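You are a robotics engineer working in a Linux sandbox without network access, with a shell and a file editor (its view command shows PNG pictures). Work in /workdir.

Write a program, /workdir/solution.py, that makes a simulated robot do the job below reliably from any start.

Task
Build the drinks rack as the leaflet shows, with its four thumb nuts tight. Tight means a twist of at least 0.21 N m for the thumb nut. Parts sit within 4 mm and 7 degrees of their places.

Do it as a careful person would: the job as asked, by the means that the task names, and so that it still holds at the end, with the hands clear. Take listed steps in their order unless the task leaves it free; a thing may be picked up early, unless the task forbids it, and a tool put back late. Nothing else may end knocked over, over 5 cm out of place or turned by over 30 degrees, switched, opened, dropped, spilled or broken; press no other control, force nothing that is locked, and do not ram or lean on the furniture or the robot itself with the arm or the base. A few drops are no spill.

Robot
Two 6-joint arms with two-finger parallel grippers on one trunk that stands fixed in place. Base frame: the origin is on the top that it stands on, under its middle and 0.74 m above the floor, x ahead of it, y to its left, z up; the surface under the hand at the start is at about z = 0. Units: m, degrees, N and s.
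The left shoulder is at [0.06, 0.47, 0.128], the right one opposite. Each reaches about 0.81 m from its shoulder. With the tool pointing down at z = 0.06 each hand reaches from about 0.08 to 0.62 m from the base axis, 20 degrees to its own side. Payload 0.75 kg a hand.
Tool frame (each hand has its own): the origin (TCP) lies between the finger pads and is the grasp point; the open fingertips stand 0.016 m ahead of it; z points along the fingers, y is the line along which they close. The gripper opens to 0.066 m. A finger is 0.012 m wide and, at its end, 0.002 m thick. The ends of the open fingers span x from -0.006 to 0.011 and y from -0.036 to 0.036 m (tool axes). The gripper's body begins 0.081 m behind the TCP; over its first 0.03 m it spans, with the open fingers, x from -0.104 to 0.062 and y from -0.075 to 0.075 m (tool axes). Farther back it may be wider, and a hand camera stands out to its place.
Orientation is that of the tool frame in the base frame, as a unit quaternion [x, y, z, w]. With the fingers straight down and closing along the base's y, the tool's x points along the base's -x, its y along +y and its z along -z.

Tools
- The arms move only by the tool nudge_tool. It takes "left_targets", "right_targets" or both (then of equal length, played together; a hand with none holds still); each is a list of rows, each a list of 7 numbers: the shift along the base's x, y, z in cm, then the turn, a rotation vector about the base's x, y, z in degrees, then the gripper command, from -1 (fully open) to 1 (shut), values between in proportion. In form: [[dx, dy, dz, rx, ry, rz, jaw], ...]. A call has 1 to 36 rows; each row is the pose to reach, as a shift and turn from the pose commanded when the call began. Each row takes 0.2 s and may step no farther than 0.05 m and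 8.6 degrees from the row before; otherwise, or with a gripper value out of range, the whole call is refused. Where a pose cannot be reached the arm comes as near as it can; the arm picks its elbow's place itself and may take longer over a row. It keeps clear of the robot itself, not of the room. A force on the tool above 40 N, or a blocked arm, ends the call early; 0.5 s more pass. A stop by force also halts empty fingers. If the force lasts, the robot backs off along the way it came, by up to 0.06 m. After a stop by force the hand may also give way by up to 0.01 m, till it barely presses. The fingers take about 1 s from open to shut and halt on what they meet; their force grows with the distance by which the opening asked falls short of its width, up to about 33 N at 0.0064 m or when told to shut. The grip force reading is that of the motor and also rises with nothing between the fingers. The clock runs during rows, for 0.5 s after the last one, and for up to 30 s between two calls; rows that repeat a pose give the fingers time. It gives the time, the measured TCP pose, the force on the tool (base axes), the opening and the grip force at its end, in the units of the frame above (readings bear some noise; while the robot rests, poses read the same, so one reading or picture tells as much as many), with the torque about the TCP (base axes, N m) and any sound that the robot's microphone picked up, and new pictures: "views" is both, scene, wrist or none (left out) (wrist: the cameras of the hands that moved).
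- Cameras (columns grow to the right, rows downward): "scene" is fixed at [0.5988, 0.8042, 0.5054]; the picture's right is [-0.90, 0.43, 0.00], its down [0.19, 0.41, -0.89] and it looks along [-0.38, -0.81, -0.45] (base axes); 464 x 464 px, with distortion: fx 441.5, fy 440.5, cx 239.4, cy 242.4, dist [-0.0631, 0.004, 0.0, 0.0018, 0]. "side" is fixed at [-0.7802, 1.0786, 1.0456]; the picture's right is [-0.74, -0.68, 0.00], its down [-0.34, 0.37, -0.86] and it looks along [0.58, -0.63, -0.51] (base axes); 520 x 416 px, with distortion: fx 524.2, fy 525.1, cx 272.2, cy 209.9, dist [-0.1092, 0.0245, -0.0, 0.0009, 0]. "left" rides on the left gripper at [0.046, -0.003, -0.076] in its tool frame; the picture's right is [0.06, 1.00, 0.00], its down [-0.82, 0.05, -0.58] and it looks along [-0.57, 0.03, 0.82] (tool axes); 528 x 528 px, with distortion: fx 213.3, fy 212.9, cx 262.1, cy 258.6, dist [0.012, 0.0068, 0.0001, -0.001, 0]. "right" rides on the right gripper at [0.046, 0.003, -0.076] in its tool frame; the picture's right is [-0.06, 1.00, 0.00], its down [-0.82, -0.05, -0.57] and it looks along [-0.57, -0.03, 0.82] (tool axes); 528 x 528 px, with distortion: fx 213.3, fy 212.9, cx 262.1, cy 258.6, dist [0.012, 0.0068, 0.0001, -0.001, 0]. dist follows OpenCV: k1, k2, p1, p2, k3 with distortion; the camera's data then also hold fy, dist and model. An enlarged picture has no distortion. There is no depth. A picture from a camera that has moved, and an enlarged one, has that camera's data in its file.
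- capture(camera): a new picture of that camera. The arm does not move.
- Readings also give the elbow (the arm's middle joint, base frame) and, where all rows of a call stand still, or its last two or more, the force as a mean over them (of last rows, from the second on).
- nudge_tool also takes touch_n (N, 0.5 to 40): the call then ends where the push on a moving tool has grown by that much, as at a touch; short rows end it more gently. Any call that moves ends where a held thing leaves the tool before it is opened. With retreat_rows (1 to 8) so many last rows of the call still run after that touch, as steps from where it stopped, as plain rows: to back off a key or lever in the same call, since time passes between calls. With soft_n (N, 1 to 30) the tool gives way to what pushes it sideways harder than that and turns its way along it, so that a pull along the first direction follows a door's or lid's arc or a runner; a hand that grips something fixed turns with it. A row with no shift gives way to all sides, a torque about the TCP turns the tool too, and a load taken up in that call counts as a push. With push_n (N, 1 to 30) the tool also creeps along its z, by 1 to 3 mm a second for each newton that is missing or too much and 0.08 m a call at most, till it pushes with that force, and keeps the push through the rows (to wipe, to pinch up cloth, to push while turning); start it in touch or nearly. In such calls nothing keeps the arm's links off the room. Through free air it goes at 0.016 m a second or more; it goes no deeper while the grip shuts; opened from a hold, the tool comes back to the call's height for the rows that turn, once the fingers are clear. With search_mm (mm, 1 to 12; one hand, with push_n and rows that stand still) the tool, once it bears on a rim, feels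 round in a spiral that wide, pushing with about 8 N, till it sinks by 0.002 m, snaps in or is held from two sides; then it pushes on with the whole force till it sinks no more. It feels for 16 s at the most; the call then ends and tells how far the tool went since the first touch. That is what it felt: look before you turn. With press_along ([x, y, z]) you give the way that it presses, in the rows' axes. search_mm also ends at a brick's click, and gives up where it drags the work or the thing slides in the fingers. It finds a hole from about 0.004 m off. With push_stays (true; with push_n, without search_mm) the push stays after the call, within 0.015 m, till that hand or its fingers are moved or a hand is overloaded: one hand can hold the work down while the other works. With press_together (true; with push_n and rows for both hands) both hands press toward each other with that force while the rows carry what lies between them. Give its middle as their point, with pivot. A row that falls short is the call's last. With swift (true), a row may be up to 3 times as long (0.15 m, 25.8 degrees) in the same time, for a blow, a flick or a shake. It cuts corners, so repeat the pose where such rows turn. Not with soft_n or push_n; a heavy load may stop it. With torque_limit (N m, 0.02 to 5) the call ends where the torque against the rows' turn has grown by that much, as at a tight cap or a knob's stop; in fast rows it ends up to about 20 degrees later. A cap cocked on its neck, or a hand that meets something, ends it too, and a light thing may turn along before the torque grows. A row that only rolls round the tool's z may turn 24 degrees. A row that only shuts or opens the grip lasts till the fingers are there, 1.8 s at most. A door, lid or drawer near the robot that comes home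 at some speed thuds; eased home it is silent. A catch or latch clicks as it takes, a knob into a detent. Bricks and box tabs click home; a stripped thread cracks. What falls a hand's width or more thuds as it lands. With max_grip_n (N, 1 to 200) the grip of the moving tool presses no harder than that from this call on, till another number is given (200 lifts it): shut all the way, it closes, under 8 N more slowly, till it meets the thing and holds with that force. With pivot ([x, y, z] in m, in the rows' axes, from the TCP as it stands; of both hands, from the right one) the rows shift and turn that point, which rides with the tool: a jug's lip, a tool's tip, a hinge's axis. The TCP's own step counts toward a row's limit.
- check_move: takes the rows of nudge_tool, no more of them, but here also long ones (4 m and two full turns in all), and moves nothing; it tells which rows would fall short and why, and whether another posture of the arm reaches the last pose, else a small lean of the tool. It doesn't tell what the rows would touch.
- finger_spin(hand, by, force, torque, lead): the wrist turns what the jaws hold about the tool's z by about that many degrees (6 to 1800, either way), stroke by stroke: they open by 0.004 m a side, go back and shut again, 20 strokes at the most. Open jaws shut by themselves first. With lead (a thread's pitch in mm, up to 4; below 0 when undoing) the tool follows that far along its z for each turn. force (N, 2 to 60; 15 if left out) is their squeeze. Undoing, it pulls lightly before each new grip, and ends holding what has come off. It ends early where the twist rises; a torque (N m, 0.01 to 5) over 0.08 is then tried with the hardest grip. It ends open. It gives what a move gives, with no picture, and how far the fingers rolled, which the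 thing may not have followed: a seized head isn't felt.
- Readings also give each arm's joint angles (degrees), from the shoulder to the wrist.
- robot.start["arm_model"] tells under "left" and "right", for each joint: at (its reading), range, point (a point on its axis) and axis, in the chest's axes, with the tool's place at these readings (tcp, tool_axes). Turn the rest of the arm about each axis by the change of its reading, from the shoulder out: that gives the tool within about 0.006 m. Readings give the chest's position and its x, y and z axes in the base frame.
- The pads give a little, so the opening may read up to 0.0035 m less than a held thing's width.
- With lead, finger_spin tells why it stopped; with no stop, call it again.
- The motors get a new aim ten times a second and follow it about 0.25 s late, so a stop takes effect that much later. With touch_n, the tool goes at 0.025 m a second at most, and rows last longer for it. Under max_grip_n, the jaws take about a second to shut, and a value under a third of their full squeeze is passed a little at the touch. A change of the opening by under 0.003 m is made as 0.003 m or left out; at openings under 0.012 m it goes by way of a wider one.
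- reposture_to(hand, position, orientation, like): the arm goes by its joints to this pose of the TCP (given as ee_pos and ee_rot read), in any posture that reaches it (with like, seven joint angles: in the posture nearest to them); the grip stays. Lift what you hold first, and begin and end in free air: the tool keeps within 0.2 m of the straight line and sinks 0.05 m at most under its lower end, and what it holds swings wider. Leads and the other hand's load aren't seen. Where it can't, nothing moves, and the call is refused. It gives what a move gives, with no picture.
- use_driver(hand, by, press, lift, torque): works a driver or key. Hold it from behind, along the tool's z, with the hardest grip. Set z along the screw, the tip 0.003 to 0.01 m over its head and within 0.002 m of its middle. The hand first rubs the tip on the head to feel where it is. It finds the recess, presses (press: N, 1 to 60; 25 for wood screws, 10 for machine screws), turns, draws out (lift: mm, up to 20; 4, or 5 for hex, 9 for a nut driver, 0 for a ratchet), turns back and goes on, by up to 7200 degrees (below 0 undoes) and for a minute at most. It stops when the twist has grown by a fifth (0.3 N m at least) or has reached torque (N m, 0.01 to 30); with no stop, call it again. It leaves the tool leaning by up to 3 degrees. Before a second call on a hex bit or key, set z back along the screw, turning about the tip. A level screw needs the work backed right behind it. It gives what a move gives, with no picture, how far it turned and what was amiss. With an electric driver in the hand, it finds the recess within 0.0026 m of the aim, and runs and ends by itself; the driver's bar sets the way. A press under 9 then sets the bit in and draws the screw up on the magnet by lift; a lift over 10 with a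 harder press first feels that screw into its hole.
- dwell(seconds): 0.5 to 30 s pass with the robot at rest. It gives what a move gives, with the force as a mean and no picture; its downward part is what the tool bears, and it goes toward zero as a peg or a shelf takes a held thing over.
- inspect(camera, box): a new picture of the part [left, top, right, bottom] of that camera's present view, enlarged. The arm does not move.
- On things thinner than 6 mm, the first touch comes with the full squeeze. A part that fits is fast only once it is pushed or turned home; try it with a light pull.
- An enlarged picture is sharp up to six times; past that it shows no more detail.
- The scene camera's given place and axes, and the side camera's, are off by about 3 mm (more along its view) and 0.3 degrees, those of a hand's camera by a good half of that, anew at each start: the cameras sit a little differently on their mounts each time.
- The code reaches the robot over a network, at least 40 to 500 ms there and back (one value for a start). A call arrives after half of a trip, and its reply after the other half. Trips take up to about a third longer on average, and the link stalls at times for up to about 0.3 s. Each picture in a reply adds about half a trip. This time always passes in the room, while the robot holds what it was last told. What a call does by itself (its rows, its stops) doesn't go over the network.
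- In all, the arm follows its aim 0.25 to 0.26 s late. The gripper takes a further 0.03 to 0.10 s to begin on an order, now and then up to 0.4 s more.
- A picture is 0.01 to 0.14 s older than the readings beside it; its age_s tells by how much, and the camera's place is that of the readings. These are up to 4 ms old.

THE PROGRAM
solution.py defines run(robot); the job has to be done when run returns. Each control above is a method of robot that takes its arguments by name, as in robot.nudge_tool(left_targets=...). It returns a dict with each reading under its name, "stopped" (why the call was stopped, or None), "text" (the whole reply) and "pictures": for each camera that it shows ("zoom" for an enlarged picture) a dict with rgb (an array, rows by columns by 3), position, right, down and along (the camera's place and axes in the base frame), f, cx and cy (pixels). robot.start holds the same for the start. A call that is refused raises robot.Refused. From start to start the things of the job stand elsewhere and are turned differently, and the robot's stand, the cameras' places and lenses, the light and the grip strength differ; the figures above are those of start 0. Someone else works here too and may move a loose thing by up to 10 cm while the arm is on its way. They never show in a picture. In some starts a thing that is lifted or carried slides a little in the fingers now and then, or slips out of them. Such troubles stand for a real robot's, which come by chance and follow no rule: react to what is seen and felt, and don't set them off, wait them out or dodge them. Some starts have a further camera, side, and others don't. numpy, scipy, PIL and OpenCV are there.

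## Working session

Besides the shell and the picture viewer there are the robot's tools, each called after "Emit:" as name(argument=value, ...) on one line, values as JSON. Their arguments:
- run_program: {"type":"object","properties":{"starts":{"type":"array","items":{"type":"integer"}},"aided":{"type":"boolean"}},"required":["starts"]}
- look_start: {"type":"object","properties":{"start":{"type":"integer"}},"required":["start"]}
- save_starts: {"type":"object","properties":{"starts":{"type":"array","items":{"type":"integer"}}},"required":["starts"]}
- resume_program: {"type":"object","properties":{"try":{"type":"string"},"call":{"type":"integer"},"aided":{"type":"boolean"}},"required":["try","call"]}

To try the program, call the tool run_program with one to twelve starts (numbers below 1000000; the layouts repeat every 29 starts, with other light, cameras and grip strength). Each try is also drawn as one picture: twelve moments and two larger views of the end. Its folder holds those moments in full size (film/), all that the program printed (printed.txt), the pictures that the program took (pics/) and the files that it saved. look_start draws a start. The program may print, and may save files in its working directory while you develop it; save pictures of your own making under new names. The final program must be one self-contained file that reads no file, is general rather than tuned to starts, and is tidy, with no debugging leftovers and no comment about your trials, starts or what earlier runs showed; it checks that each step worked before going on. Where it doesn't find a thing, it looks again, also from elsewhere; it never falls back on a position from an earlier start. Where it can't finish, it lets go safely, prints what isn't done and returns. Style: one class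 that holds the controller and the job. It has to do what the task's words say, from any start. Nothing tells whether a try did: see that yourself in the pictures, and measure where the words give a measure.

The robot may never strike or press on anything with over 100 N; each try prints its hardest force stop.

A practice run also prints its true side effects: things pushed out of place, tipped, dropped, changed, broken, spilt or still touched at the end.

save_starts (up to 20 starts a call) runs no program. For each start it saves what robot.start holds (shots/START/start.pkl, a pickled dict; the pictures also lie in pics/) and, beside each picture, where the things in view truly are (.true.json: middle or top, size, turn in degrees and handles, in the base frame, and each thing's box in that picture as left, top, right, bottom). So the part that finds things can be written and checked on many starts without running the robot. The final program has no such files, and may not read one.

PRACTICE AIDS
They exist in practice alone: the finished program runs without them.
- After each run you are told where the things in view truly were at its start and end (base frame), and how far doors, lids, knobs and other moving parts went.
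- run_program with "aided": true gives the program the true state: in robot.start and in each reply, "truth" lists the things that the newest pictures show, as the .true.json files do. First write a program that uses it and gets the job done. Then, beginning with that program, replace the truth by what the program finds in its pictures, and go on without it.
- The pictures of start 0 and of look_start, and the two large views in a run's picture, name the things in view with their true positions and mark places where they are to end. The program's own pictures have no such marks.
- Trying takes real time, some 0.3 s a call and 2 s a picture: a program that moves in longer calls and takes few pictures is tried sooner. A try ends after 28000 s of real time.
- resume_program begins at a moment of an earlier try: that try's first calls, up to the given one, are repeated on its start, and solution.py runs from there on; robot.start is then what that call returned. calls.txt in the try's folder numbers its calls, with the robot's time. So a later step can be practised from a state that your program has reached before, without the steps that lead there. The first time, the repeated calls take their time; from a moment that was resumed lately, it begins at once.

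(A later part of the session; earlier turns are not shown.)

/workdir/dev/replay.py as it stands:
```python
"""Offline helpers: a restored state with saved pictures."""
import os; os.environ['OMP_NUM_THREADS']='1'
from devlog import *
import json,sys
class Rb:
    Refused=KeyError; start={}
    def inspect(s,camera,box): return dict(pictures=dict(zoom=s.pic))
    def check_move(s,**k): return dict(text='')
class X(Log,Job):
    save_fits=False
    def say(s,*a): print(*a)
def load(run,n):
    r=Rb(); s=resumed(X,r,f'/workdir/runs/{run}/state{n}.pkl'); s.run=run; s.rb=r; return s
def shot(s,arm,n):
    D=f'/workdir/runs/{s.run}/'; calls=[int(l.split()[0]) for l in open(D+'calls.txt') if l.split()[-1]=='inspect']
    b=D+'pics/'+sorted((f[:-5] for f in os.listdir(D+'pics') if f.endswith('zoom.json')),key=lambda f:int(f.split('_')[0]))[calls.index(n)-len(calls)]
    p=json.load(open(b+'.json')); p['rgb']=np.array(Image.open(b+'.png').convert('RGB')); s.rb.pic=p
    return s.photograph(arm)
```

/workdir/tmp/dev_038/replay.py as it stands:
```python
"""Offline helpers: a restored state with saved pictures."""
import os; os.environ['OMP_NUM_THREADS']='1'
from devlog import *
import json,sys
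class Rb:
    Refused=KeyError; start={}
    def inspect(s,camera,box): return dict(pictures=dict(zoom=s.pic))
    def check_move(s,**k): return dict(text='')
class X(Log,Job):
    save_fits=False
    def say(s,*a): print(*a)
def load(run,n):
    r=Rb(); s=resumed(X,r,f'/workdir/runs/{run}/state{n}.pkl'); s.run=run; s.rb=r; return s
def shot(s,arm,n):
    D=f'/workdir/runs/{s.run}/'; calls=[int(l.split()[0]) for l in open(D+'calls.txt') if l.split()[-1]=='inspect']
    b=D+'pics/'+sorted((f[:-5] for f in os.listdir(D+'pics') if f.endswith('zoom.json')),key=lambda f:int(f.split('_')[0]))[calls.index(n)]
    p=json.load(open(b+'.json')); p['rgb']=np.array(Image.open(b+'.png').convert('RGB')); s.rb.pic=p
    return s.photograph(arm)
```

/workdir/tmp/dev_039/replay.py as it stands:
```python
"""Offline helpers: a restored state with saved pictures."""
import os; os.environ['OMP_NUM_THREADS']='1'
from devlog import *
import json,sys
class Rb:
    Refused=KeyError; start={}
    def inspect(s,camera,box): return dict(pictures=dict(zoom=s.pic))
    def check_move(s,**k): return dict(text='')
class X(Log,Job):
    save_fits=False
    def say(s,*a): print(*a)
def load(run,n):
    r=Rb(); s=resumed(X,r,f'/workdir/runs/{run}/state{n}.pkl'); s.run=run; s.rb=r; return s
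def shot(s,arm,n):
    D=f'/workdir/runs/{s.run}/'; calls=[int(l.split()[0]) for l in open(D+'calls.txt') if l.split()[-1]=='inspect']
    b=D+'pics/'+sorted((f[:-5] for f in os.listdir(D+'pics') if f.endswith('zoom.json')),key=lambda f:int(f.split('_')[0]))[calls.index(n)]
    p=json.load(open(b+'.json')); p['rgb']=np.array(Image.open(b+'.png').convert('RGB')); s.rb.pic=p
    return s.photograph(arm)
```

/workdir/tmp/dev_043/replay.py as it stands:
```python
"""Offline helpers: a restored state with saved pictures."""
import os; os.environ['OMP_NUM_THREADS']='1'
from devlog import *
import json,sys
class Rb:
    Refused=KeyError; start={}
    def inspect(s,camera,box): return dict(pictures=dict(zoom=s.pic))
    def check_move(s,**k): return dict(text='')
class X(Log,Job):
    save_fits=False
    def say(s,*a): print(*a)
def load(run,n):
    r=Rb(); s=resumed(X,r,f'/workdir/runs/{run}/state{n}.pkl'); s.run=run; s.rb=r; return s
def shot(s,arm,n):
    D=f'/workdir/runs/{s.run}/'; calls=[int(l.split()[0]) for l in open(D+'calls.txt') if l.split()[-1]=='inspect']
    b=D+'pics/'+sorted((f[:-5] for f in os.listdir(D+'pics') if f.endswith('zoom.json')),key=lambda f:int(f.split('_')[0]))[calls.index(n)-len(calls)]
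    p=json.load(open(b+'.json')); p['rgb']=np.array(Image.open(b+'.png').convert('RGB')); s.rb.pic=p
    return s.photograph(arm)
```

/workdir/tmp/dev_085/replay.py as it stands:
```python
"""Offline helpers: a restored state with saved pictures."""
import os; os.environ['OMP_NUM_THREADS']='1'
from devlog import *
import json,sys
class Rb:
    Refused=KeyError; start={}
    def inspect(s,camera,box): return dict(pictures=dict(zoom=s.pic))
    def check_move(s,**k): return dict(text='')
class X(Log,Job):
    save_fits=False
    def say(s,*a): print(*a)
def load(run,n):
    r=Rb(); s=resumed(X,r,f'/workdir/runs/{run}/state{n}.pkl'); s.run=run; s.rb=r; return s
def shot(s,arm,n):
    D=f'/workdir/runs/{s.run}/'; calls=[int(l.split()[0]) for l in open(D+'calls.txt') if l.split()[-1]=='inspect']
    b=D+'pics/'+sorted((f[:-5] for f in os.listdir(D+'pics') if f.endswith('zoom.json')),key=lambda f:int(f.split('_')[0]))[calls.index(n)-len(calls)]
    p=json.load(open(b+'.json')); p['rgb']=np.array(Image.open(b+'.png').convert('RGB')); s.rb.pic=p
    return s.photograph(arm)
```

```bash
cd /workdir && sed -n 1,330p dev/plan.py
```

```text
from core import *

# ---------------------------------------------------------------- room taken up by an arm

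def finger_points():
    """Points on one shut finger (on the side of +y), in the tool's frame."""
    points = []
    for z in np.linspace(16, -80, 13):
        low, high, inner, outer = (np.interp(-z, (-16, 40, 61, 82), row) for row in
                                   ((-2, -16, -21, -22), (10, 21, 28, 22), (0, 5, 5, 5), (2.5, 24, 28, 29)))
        points += [(x, y, z) for x in np.linspace(low, high, 2 if z > -8 else 4) for y in (inner, outer)]
    return np.array(points) * MM


FINGER_POINTS = finger_points()
# Balls (x, y, z, radius) round the gripper's body, in the tool's frame, and round the arm's links.
BODY_BALLS = np.array([(x, y, -95, 18) for x in (-12, 12) for y in range(-63, 64, 18)]
                      + [(x, y, z, 21) for x, z in ((-96, -110), (-74, -118), (-50, -122)) for y in (-10, 10)]
                      + [(48, 0, -85, 17), (32, 0, -92, 15), (0, 0, -130, 38), (0, 0, -160, 42), (0, 0, -195, 52)]) * MM
FOREARM_BALLS = np.array([(x, 0, 0, 48 if x > 170 or x < 40 else 32) for x in range(0, 300, 35)]) * MM
UPPER_BALLS = np.array([(0, 0, z, 42) for z in range(60, 301, 40)]) * MM
# The robot keeps its hands off its own body: heights, and the radii of the barred zones there.
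PEDESTAL_ZONE, MAST_ZONE = ((.09, .11, .18, .22), (.116, .06, .06, 0)), ((.045, .11), (.063, .03))
MAST_FOOT, MAST_LEAN = .08, 16 * DEG

SMALL = TAG_COLOURS + ('nut',)
PAD = np.array([3.5, 0, 8]) * MM
JOINT_REACH = np.array([.5, .5, .45, .25, .25, .18])
# Ways to grip: the part's axis along which the fingers close, its width there, the point down to
# which the fingertips go (mm), and how much less the grip is liked.
GRIPS = dict(
    divider=[(1, 5, (0, 0, 16), 0), (1, 5, (22, 0, 16), 1), (1, 5, (-22, 0, 16), 1), (1, 5, (0, 0, 26), 1)],
    post=[(axis, 20, (0, 0, z), cost) for axis in (0, 1) for z, cost in ((120, .5), (100, 0), (78, .2))],
    sign=[(0, 5, (0, 0, 18), 0), (0, 5, (0, 0, 32), 1)],
    deck=[(1, 12, (2, y, FLOOR + .8), 0) for y in (43, -43)],
    **{colour: [(0, 12, (0, 0, 11), 0), (1, 36, (0, 0, 11), 1.)] for colour in TAG_COLOURS})
NUT_WIDTH = 28.3 * MM
TURNS = dict(post=4, sign=1, deck=1, nut=6)
DEPTH = dict(divider=.012, sign=.012, post=.028, deck=.016, nut=.007, **{colour: .008 for colour in TAG_COLOURS})


def hand_balls(opening, load=None):
    finger = FINGER_POINTS + (0, opening / 2, 0)
    points = np.r_[finger, finger * [1, -1, 1], np.zeros((0, 3)) if load is None else load]
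    return np.r_[BODY_BALLS, np.c_[points, np.full(len(points), MM)]]


def pad_height(tilt):
    """How far the middle of the pads is over the fingertips' lowest corner, at a tilt in degrees."""
    return (8 * np.cos(tilt * DEG) + 5.5 * np.sin(abs(tilt) * DEG)) * MM


def grips_for(kind):
    """Tool poses in the part's frame."""
    if kind == 'nut':
        axes = [(pointing(yaw * DEG, tilt * DEG), tilt) for yaw in range(0, 360, 20) for tilt in (0, 20, 35)]
        return [Record(T=pose(.011 * UP - R @ PAD, R), width=NUT_WIDTH, cost=tilt / 30, tilt=tilt) for R, tilt in axes]
    grips = []
    for axis, width, point, cost in GRIPS[kind]:
        for yaw in (0, 180):
            for tilt in range(-80, 81, 10):
                axes = pointing((yaw + 90 * (1 - axis)) * DEG, tilt * DEG)
                pad = np.array(point) * MM + pad_height(tilt) * UP
                grips.append(Record(T=pose(pad - axes @ PAD, axes), width=width * MM, tilt=tilt,
                                    cost=cost + (tilt / 40) ** 2 * (1 if tilt > 0 else 1.5)))
    return grips


def loose_grips(kind, T, floor, square=True):
    """Grips from above on a part that lies at T in any way, with the fingertips just over the floor.

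    One that is not square to the part turns it as the fingers shut, by the grip's `settling`."""
    low, high = SHAPES[kind].boxes[0]
    middle, corners = apply(T, (low + high) / 2), apply(T, SHAPES[kind].corners)
    ways = [UP, -UP] + [spin(2, yaw * DEG)[0] for yaw in range(0, 360, 30 if kind == 'nut' else 90)]
    skews, grips = (0,) if square else (0, 15, -15, 30, -30, 45), []
    shifts = (0,) if kind == 'nut' else (0, .28, -.28) if square else np.arange(-4, 5) / 10
    for way, skew, tilt, shift in product(ways, skews, (0, 20, -20, 35, -35, 48, -48), shifts):
        face = T[:3, :3] @ way
        rolled = not square and .4 <= abs(face[2]) < .72
        level = unit(face * [1, 1, not rolled])
        closing = spin(2, skew * DEG) @ level
        width = np.ptp(corners @ closing)
        if width < FULL_OPEN - .004 and abs(closing[2]) < .4:
            across = unit(np.cross(closing, -UP))
            axes = np.c_[across, closing, np.cross(across, closing)] @ spin(1, tilt * DEG)
            pad = middle + shift * max((T[:3, :3] * (high - low)).T, key=lambda span: abs(span @ across))
            room = pad_height(tilt) + abs(closing[2]) * (width / 2 + .008) + 1.7 * MM
            pad[2] = max(pad[2], floor + room, corners[:, 2].min() + pad_height(tilt) + 1.7 * MM)
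            if abs(tilt) > 40 and kind in TAG_COLOURS:
                pad[2] = max(pad[2], corners[:, 2].max() - 7 * MM)
            roll = unit(np.cross(face, level)) * np.arcsin(abs(face[2])) * rolled
            grips.append(Record(T=inverse(T) @ pose(pad - axes @ PAD, axes), width=width, tilt=tilt,
                                settling=inverse(T) @ twist(np.r_[0, 0, 0, roll], middle) @ T,
                                cost=(tilt / 30) ** 2 + abs(shift) + 2 * rolled
                                + abs(skew) / (10 if kind == 'post' else 1)))
    return grips


def hull_points(form):
    """Points along the edges of a shape's boxes."""
    points = []
    for low, high in form.boxes:
        ticks = [np.linspace(a, b, int((b - a) / .02) + 2) for a, b in zip(low, high)]
        grid = np.stack(np.meshgrid(*ticks), -1).reshape(-1, 3)
        points.append(grid[((grid == low) | (grid == high)).sum(1) >= 2])
    return np.concatenate(points)


def awkwardness(q):
    _, _, elbow, forearm, pitch, roll = q / DEG
    return ((forearm / 70) ** 2 + (roll / 200) ** 2 + (max(0, 40 - pitch) / 20) ** 2
            + (max(0, -35 - elbow, elbow - 60) / 20) ** 2)


def hands_apart(first, second):
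    """Whether two hands can grip one part at a time, and each of them come and go with open fingers."""
    for (a, b), back in product(((first, second), (second, first)), (0, .02, .04)):
        T = inverse(b.T) @ a.T @ pose((0, 0, -back))
        finger = np.concatenate([FINGER_POINTS + (0, a.width / 2 + spare, 0) for spare in (0, .009)])
        points = apply(T, np.r_[finger, finger * [1, -1, 1]])
        for side, form in FINGERS.items():
            outside = (points - (0, side * b.width / 2, 0)) @ form.planes[:, :3].T - form.planes[:, 3]
            if np.maximum.reduceat(outside, form.first, 1).min() < 4 * MM:
                return False
        balls = np.r_[np.c_[points, np.zeros(len(points))], np.c_[apply(T, BODY_BALLS[:, :3]), BODY_BALLS[:, 3]]]
        if (cdist(balls[:, :3], BODY_BALLS[:, :3]) - balls[:, 3:] - BODY_BALLS[:, 3]).min() < .02:
            return False
    return True


def shortest_way(spans, joined):
    """The shortest chain of joined stops from stop 0 to stop 1, or None."""
    queue, reached = [(0, 0, [0])], set()
    while queue:
        _, length, way = heappop(queue)
        if way[-1] in reached or len(way) > 1 and not joined(*way[-2:]):
            continue
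        if way[-1] == 1:
            return way
        reached.add(way[-1])
        for k, span in enumerate(spans[way[-1]]):
            heappush(queue, (length + span + spans[k, 1], length + span, way + [k]))
    return None


class Planner(Core):
    # ------------------------------------------------------------ keeping clear

    def furnish(self):
        for arm in self.arms:
            self.new_thing('housing', pose(arm.shoulder * [1, 1, 0]))
        for kind, place in (('pedestal', self.left.shoulder), ('pedestal', self.right.shoulder), ('foot', UP)):
            for k in range(4):
                self.new_thing(kind, pose(place * [1, 1, 0], spin(2, k * np.pi / 4)))
        self.new_thing('mast', pose(MAST_FOOT * UP, spin(1, -MAST_LEAN)))
        self.random = np.random.default_rng(0)
        self.grips = {kind: grips_for(kind) for kind in DEPTH}

    def balls(self, arm, q, opening, load=None):
        """Balls round the hand with its load, the forearm and the upper arm."""
        frames = self.frames(arm, q)
        return [np.c_[apply(frames[link], balls[:, :3]), balls[:, 3]]
                for link, balls in ((6, hand_balls(opening, load)), (2, FOREARM_BALLS), (1, UPPER_BALLS))]

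    def load(self, arm):
        thing = self.held(arm)
        return None if thing is None else apply(thing.T, hull_points(thing.shape))

    def obstacles(self, arm, ignore=(), both=True):
        """What this arm has to keep clear of: the boxes of all things and, with both, the other arm."""
        skipped = list(ignore) + self.family(arm) + ([] if both else self.family(self.other(arm)))
        shapes = [(SHAPES[kind], np.eye(4)) for kind in ('table', 'room')]
        things = [thing for thing in self.things if not any(thing is t for t in skipped)]
        shapes += [(thing.shape, self.where(thing)) for thing in things]
        # A touch of an opening finger tips a divider in its slot, so those on the deck are given more room.
        shapes += [(SHAPES['leeway'], self.where(t)) for t in things if t.kind == 'divider' and t.parent is self.deck]
        if self.base.T is None or self.tray.T is None:
            shapes.append((SHAPES['clutter'], np.eye(4)))
        if self.leaflet.T is not None:
            shapes.append((SHAPES['easel'], self.leaflet.T))
        if self.deck.T is None and self.deck.fallen:
            shapes.append((SHAPES['heap'], self.deck.last))
        other = self.other(arm)
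        return Record(centres=np.concatenate([apply(T, form.boxes.mean(1)) for form, T in shapes]),
                      axes=np.concatenate([np.tile(T[:3, :3], (len(form.boxes), 1, 1)) for form, T in shapes]),
                      halves=np.concatenate([(form.boxes[:, 1] - form.boxes[:, 0]) / 2 for form, _ in shapes]),
                      balls=np.concatenate(self.balls(other, other.q, other.width)) if both else None, guarded=True)

    @staticmethod
    def gap(balls, room):
        """The least distance from the balls to the boxes, if it is under 5 cm."""
        middle = (balls[:, :3].min(0) + balls[:, :3].max(0)) / 2
        radius = (np.linalg.norm(balls[:, :3] - middle, axis=1) + balls[:, 3]).max()
        outside = np.abs(np.einsum('bi,bij->bj', middle - room.centres, room.axes)) - room.halves
        near = np.linalg.norm(np.maximum(outside, 0), axis=1) < radius + .05
        if not near.any():
            return .05
        outside = np.abs((balls[:, :3] - room.centres[near, None]) @ room.axes[near]) - room.halves[near, None]
        distance = np.sqrt((np.maximum(outside, 0) ** 2).sum(2).min(0))
        if not distance.all():
            distance += np.minimum(outside.max(2).min(0), 0)
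        return min(.05, (distance - balls[:, 3]).min())

    def guard_gap(self, arm, q, opening):
        """How far a hand, as commanded, is outside the zones round the pedestal and the mast that are barred to it."""
        balls = hand_balls(opening)
        x, y, z = (apply(links(self.resting_aim(arm, q))[6], balls[:, :3]) + arm.shoulder).T
        pedestal = np.hypot(x - arm.shoulder[0], y - arm.shoulder[1]) - np.interp(z, *PEDESTAL_ZONE)
        mast = np.hypot(x - np.minimum((MAST_FOOT - z) * np.tan(MAST_LEAN), 0), y) - np.interp(z, *MAST_ZONE)
        return (np.minimum(pedestal, mast) - balls[:, 3]).min() - self.caution

    def clearance(self, arm, q, room, opening, load=None):
        hand, forearm, upper = self.balls(arm, q, opening, load)
        gap = min(self.gap(balls, room) for balls in (hand, forearm, upper[2:]))
        if room.guarded and hand[:, 0].min() < .26:
            gap = min(gap, self.guard_gap(arm, q, opening))
        pairs = [(hand, upper)]
        if room.balls is not None:
            pairs.append((np.r_[hand[:len(BODY_BALLS)], hand[len(BODY_BALLS)::3], forearm, upper], room.balls[::2]))
        for a, b in pairs:
            gap = min(gap, (cdist(a[:, :3], b[:, :3]) - a[:, 3:] - b[:, 3]).min() - .02)
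        return gap

    # ------------------------------------------------------------ paths

    def line(self, arm, start, end, step=.01, margin=0.):
        """Postures that take the tool straight from start to end, or None."""
        motion = untwist(end @ inverse(start), start[:3, 3])
        count = int(max(np.linalg.norm(motion[:3]) / step, np.linalg.norm(motion[3:]) / (6 * DEG))) + 1
        path = [self.posture(arm, twist(motion * (k + 1) / count, start[:3, 3]) @ start, margin) for k in range(count)]
        if any(q is None for q in path) or np.abs(np.diff(path, axis=0)).max(initial=0) > 1:
            return None
        return path

    @staticmethod
    def between(a, b, step):
        """Postures on the straight way in joint space, about step metres apart."""
        count = int(np.linalg.norm((b - a) * JOINT_REACH) / step) + 1
        return [a + (b - a) * (k + 1) / count for k in range(count)]

    def detours(self, arm, goal):
        """Postures by way of which the arm may get to goal: at first those just over the straight way."""
        start, end = (self.frames(arm, q)[6] for q in (arm.q, goal))
        poses = [raised(T, height) for height in (.03, .06, .1, .14, .18, .22) for T in (start, end)]
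        for spread in np.linspace(.5, 3, 240):
            along, turned = self.random.uniform(-.1, 1.1, 2)
            place = start[:3, 3] + along * (end - start)[:3, 3] + self.random.normal(size=3) * .04 * spread
            place[2] = max(start[2, 3], end[2, 3]) + self.random.uniform(-.02, .08) * spread
            poses.append(pose(place, self.frames(arm, arm.q + turned * (goal - arm.q))[6][:3, :3]))
        for k, T in enumerate(poses):
            T = self.eased(arm, T, 12)
            if T is not None:
                yield self.posture(arm, T)
            if k > 40:
                q = arm.q + (goal - arm.q) * self.random.uniform(-.1, 1.1, 6)
                q += (self.random.normal(size=6) * [.15, .2, .2, .15, .15, .15] - [0, .2, .1, 0, 0, 0]) * k / 100
                yield np.clip(q, JOINT_LOW, JOINT_HIGH)
                q = (arm.q, goal)[k % 2] + self.random.normal(size=6) * self.random.uniform(.01, .07) / JOINT_REACH
                yield np.clip(q, JOINT_LOW, JOINT_HIGH)

    def route(self, arm, goal, margins=(.022, .015, .010)):
        """Corners of a short clear way through joint space to the posture goal, or None."""
        room, load, opening = self.obstacles(arm), self.load(arm), max(arm.opening, arm.width)
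        ends = [(q, self.clearance(arm, q, room, opening, load)) for q in (arm.q, goal)]

        def free(q):
            wanted = min([margin] + [gap - MM + .02 * np.abs(q - end).max() for end, gap in ends])
            return self.clearance(arm, q, room, opening, load) > wanted

        @cache
        def joined(a, b):
            way = self.between(stops[a], stops[b], .015)
            return all(free(way[k]) for k in np.argsort([-(k & -k) for k in range(1, len(way) + 1)]))

        for margin in margins:
            stops, detours = [arm.q, goal], filter(free, self.detours(arm, goal))
            joined.cache_clear()
            for count in (0, 35, 110):
                stops += islice(detours, count)
                way = shortest_way(cdist(stops * JOINT_REACH, stops * JOINT_REACH) + .02, joined)
                if way is not None:
                    return [stops[k] for k in way[1:]]
        return None

    # ------------------------------------------------------------ choosing grips

    def eased(self, arm, T, most=25):
        """T, leaned away from the shoulder as far as it takes to reach it; None if that is more than most."""
        axis = unit(np.cross(T[:3, 3] - arm.shoulder, UP))
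        for lean in range(0, most + 1):
            leaned = pose(T[:3, 3], turn(axis * lean * DEG) @ T[:3, :3])
            if self.posture(arm, leaned, 2 * DEG) is not None:
                return leaned
        return None

    def strain(self, arm, T, kind):
        """How awkward it is to set a part in, or take it out, with the tool at T; infinite if the arm can't."""
        q = self.posture(arm, T, 3 * DEG)
        if q is None:
            return np.inf
        above = self.eased(arm, raised(T, DEPTH[kind] + .004), 4) if kind == 'nut' else raised(T, DEPTH[kind] + .03)
        higher = None if above is None else self.posture(arm, above, 2 * DEG)
        if higher is None or np.abs(q - higher).max() > 1:
            return np.inf
        return awkwardness(q)

    def fits(self, arm, T, grip, room):
        """The widest of the usual openings with which the hand is clear at T and on its way out, or None."""
        poses = [self.eased(arm, P) for P in (T, raised(T, .04), T @ pose((0, 0, -.03)))]
        if all(P is not None for P in poses):
            for spare in (.018, .010):
                opening = min(grip.width + spare, FULL_OPEN)
                if all(self.clearance(arm, self.posture(arm, P), room, opening) > 0 for P in poses):
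                    return opening
        return None

    def options(self, thing, places, grips):
        """The arms and grips that reach a thing at any of the places, the easiest first."""
        found = [Record(arm=arm, grip=grip, place=T, cost=grip.cost + self.strain(arm, T @ grip.T, thing.kind))
                 for grip in grips for T in places if (T @ grip.T)[2, 2] < -.3 for arm in self.arms]
        return sorted((option for option in found if np.isfinite(option.cost)), key=lambda option: option.cost)

    def plan(self, thing, goals):
        """How to take a thing to one of the goals or else to a halt on the way, or None.

        Gives the arm and grip that take it and those that put it; they differ if it has to be stood up."""
        rooms = {arm.name: self.obstacles(arm, [thing], both=False) for arm in self.arms}
        here, grips, checked = self.where(thing), self.grips[thing.kind], {}
```

```bash
cd /workdir && for r in 276 282; do echo == $r; timeout 280 python3 tmp/leantest.py 088_start$r; done 2>&1 | cut -c1-130 | grep -v "NIP\|CHECKING"
```

```text
== 276
    #1395 TIPPING divider 1
1397 E 1  | 0.79 0.38 0.69 n151 top  -0.3 |                               |                              
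1414 F 1  | 0.89 0.54 0.94 n151 top  -5.2 |                               | 0.98 0.96 0.96 n344 top  -0.2
        truth divider 7
    #1414 TIPPING divider 1
1416 E 1  |                               | 0.70 0.35 0.33 n135 top  -0.3 | 0.93 0.91 0.90 n125 top  -0.4
1433 F 1  | 0.57 0.07 0.55 n153 top  -4.5 | 0.76 0.52 0.75 n150 top  -4.0 | 0.83 0.82 0.83 n220 top  -0.2
        truth divider 7
    #1433 TIPPING sign 1
1459 F 1  | 0.86 0.10 0.94 n130 top  -4.9 | 0.89 0.12 0.91 n126 top  -4.8 | 0.94 0.81 0.94 n364 top  -1.7
        truth sign 0
1460 F 1  |                               | 0.87 0.15 0.89 n150 top  -4.9 | 0.87 0.78 0.93 n258 top  -1.7
        truth divider 7
1462 E 1  |                               | 0.28 0.33 0.66 n137 top  -4.7 | 0.84 0.81 0.85 n120 top  -1.5
1471 F 1  | 0.57 0.39 0.62 n152 top  -6.4 | 0.89 0.79 0.83 n152 top   1.4 | 0.78 0.81 0.77 n185 top   0.8
        truth divider 4
1472 F 1  | 0.64 0.37 0.91 n162 top  -5.6 |                               | 0.94 0.90 0.97 n251 top  -1.2
        truth divider 7
1474 E 1  | 0.35 0.23 0.54 n157 top  -5.1 |                               |                              
1483 F 1  | 0.77 0.65 0.85 n155 top  -2.3 |                               | 0.91 0.90 0.93 n207 top  -1.6
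        truth divider 0
1485 E 1  | 0.95 0.35 0.37 n107 top   0.2 |                               |                              
1494 F 1  | 0.76 0.73 0.86 n155 top  -2.6 |                               | 0.91 0.90 0.92 n208 top  -1.6
        truth divider 0
1496 E 1  | 0.96 0.73 0.36 n106 top  -0.0 |                               |                              
1505 F 1  | 0.78 0.75 0.89 n155 top  -2.8 |                               | 0.91 0.90 0.92 n206 top  -1.6
        truth divider 0
1507 E 1  | 0.93 0.35 0.56 n107 top  -0.2 |                               |                              
1520 F 1  | 0.87 0.87 0.86 n150 top   1.9 |                               | 0.91 0.91 0.91 n204 top  -1.6
        truth divider 6
    #1527 TIPPING divider -1
1529 E 1  | 0.36 0.97 0.31 n107 top   4.9 |                               |                              
1538 F 1  | 0.86 0.79 0.87 n157 top   0.2 |                               | 0.92 0.89 0.91 n200 top  -0.1
        truth divider 7
    #1538 TIPPING divider -1
    #1538 TIPPING sign -1
1540 E 1  | 0.67 0.67 0.71 n151 top  -4.8 |                               | 0.76 0.76 0.73 n367 top   0.1
1553 F 0  | 0.81 0.87 0.16 n130 top   5.5 | 0.79 0.80 0.77 n126 top   2.8 | 0.81 0.50 0.96 n358 top  -6.5
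        truth sign 7
1581 F 0  | 0.82 0.85 0.14 n130 top   5.5 | 0.80 0.64 0.82 n127 top  -0.1 | 0.80 0.47 0.95 n371 top  -6.6
        truth sign 7
1582 F 0  | 0.81 0.86 0.16 n128 top   5.5 | 0.81 0.64 0.79 n125 top   2.5 | 0.81 0.49 0.95 n371 top  -6.6
        truth sign 7
1584 E 1  | 0.66 0.68 0.34 n109 top   4.9 |                               | 0.83 0.74 0.74 n248 top  -0.2
1601 F 0  | 0.83 0.92 0.16 n131 top   5.4 | 0.80 0.63 0.76 n123 top   2.4 | 0.81 0.46 0.95 n369 top  -6.4
        truth sign 7
1603 E 1  | 0.65 0.68 0.46 n112 top   5.0 |                               | 0.95 0.73 0.79 n245 top  -0.6
1612 F 1  | 0.48 0.91 0.14 n130 top   5.2 | 0.76 0.67 0.67 n120 top   2.6 | 0.86 0.78 0.90 n363 top  -1.7
        truth sign 0
1613 F 1  |                               | 0.79 0.63 0.68 n165 top   2.6 | 0.82 0.77 0.88 n200 top  -1.4
        truth divider 4
1615 E 1  |                               | 0.71 0.73 0.34 n131 top   3.0 | 0.84 0.81 0.85 n123 top  -1.2
1632 F 1  | 0.57 0.83 0.45 n162 top   6.0 | 0.78 0.70 0.82 n155 top  -2.6 | 0.81 0.82 0.83 n220 top  -0.9
        truth divider 0
1633 F 1  | 0.58 0.75 0.46 n152 top   5.5 |                               | 0.93 0.88 0.97 n275 top  -1.0
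        truth divider 7
== 282
    #1639 TIPPING divider 1
1641 E 1  | 0.87 0.41 0.33 n121 top  -0.2 |                               | 0.96 0.95 0.60 n 99 top  -0.3
1658 F 1  | 0.80 0.81 0.78 n149 top   0.1 | 0.60 0.90 0.56 n163 top   2.0 | 0.89 0.83 0.93 n203 top  -1.1
        truth divider 7
    #1658 TIPPING divider 1
1660 E 1  |                               | 0.78 0.38 0.83 n183 top  -0.3 | 0.97 0.97 0.97 n120 top   0.3
1669 F 1  |                               | 0.94 0.58 0.96 n150 top  -5.0 | 0.98 0.97 0.96 n340 top  -0.1
        truth divider 7
    #1669 TIPPING sign 1
1695 F 1  | 0.46 0.13 0.83 n121 top  -5.1 | 0.82 0.11 0.77 n112 top  -4.0 | 0.97 0.92 0.95 n361 top  -0.1
        truth sign 0
1696 F 1  | 0.79 0.10 0.79 n152 top  -5.1 |                               | 0.93 0.81 0.93 n200 top   0.1
        truth divider 7
1698 F 1  | 0.79 0.66 0.80 n156 top  -4.7 | 0.62 0.38 0.63 n158 top  -6.6 | 0.89 0.83 0.93 n204 top  -1.1
        truth divider 7
1700 E 1  | 0.38 0.34 0.81 n141 top  -4.8 |                               | 0.92 0.92 0.89 n101 top   0.9
1713 F 1  | 0.83 0.83 0.76 n151 top   0.4 | 0.65 0.36 0.71 n156 top  -6.7 | 0.90 0.84 0.91 n199 top  -1.2
        truth divider 0
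1714 F 1  |                               | 0.65 0.33 0.88 n163 top  -5.5 | 0.98 0.92 0.97 n242 top  -0.2
        truth divider 7
1716 E 1  |                               | 0.44 0.41 0.73 n159 top  -4.9 |                              
1729 F 1  |                               | 0.82 0.78 0.86 n154 top  -3.2 | 0.97 0.95 0.96 n201 top  -0.1
        truth divider 0
    #1736 TIPPING divider -1
    #1736 TIPPING divider -1
1738 E 1  |                               | 0.74 0.56 0.43 n152 top   0.1 |                              
1747 F 1  |                               | 0.86 0.81 0.87 n156 top   0.3 | 0.97 0.95 0.94 n201 top  -0.1
        truth divider 7
    #1747 TIPPING sign -1
1749 E 1  |                               | 0.68 0.68 0.53 n122 top   4.3 | 0.67 0.14 0.74 n251 top  -5.4
1766 F 0  | 0.80 0.72 0.82 n130 top  -1.2 | 0.86 0.90 0.14 n129 top   5.7 | 0.90 0.62 0.97 n358 top  -6.2
        truth sign 7
1792 F 1  | 0.71 0.72 0.60 n119 top   0.5 | 0.83 0.87 0.48 n131 top   4.1 | 0.80 0.58 0.89 n371 top  -2.9
        truth sign 7
1794 E 1  |                               | 0.65 0.60 0.43 n108 top   4.4 | 0.87 0.66 0.80 n243 top  -0.5
1803 F 1  | 0.78 0.78 0.72 n124 top   0.0 | 0.48 0.89 0.14 n132 top   5.3 | 0.97 0.94 0.94 n361 top  -0.1
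        truth sign 0
1804 F 1  | 0.80 0.64 0.75 n166 top   0.1 |                               | 0.94 0.82 0.94 n199 top   0.0
        truth divider 0
1806 F 1  | 0.83 0.82 0.75 n151 top   0.2 | 0.58 0.89 0.98 n169 top   0.3 | 0.90 0.83 0.93 n204 top  -1.2
        truth divider 0
1807 F 1  |                               | 0.59 0.77 0.44 n151 top   5.2 | 0.98 0.92 0.98 n245 top  -1.1
        truth divider 7
```

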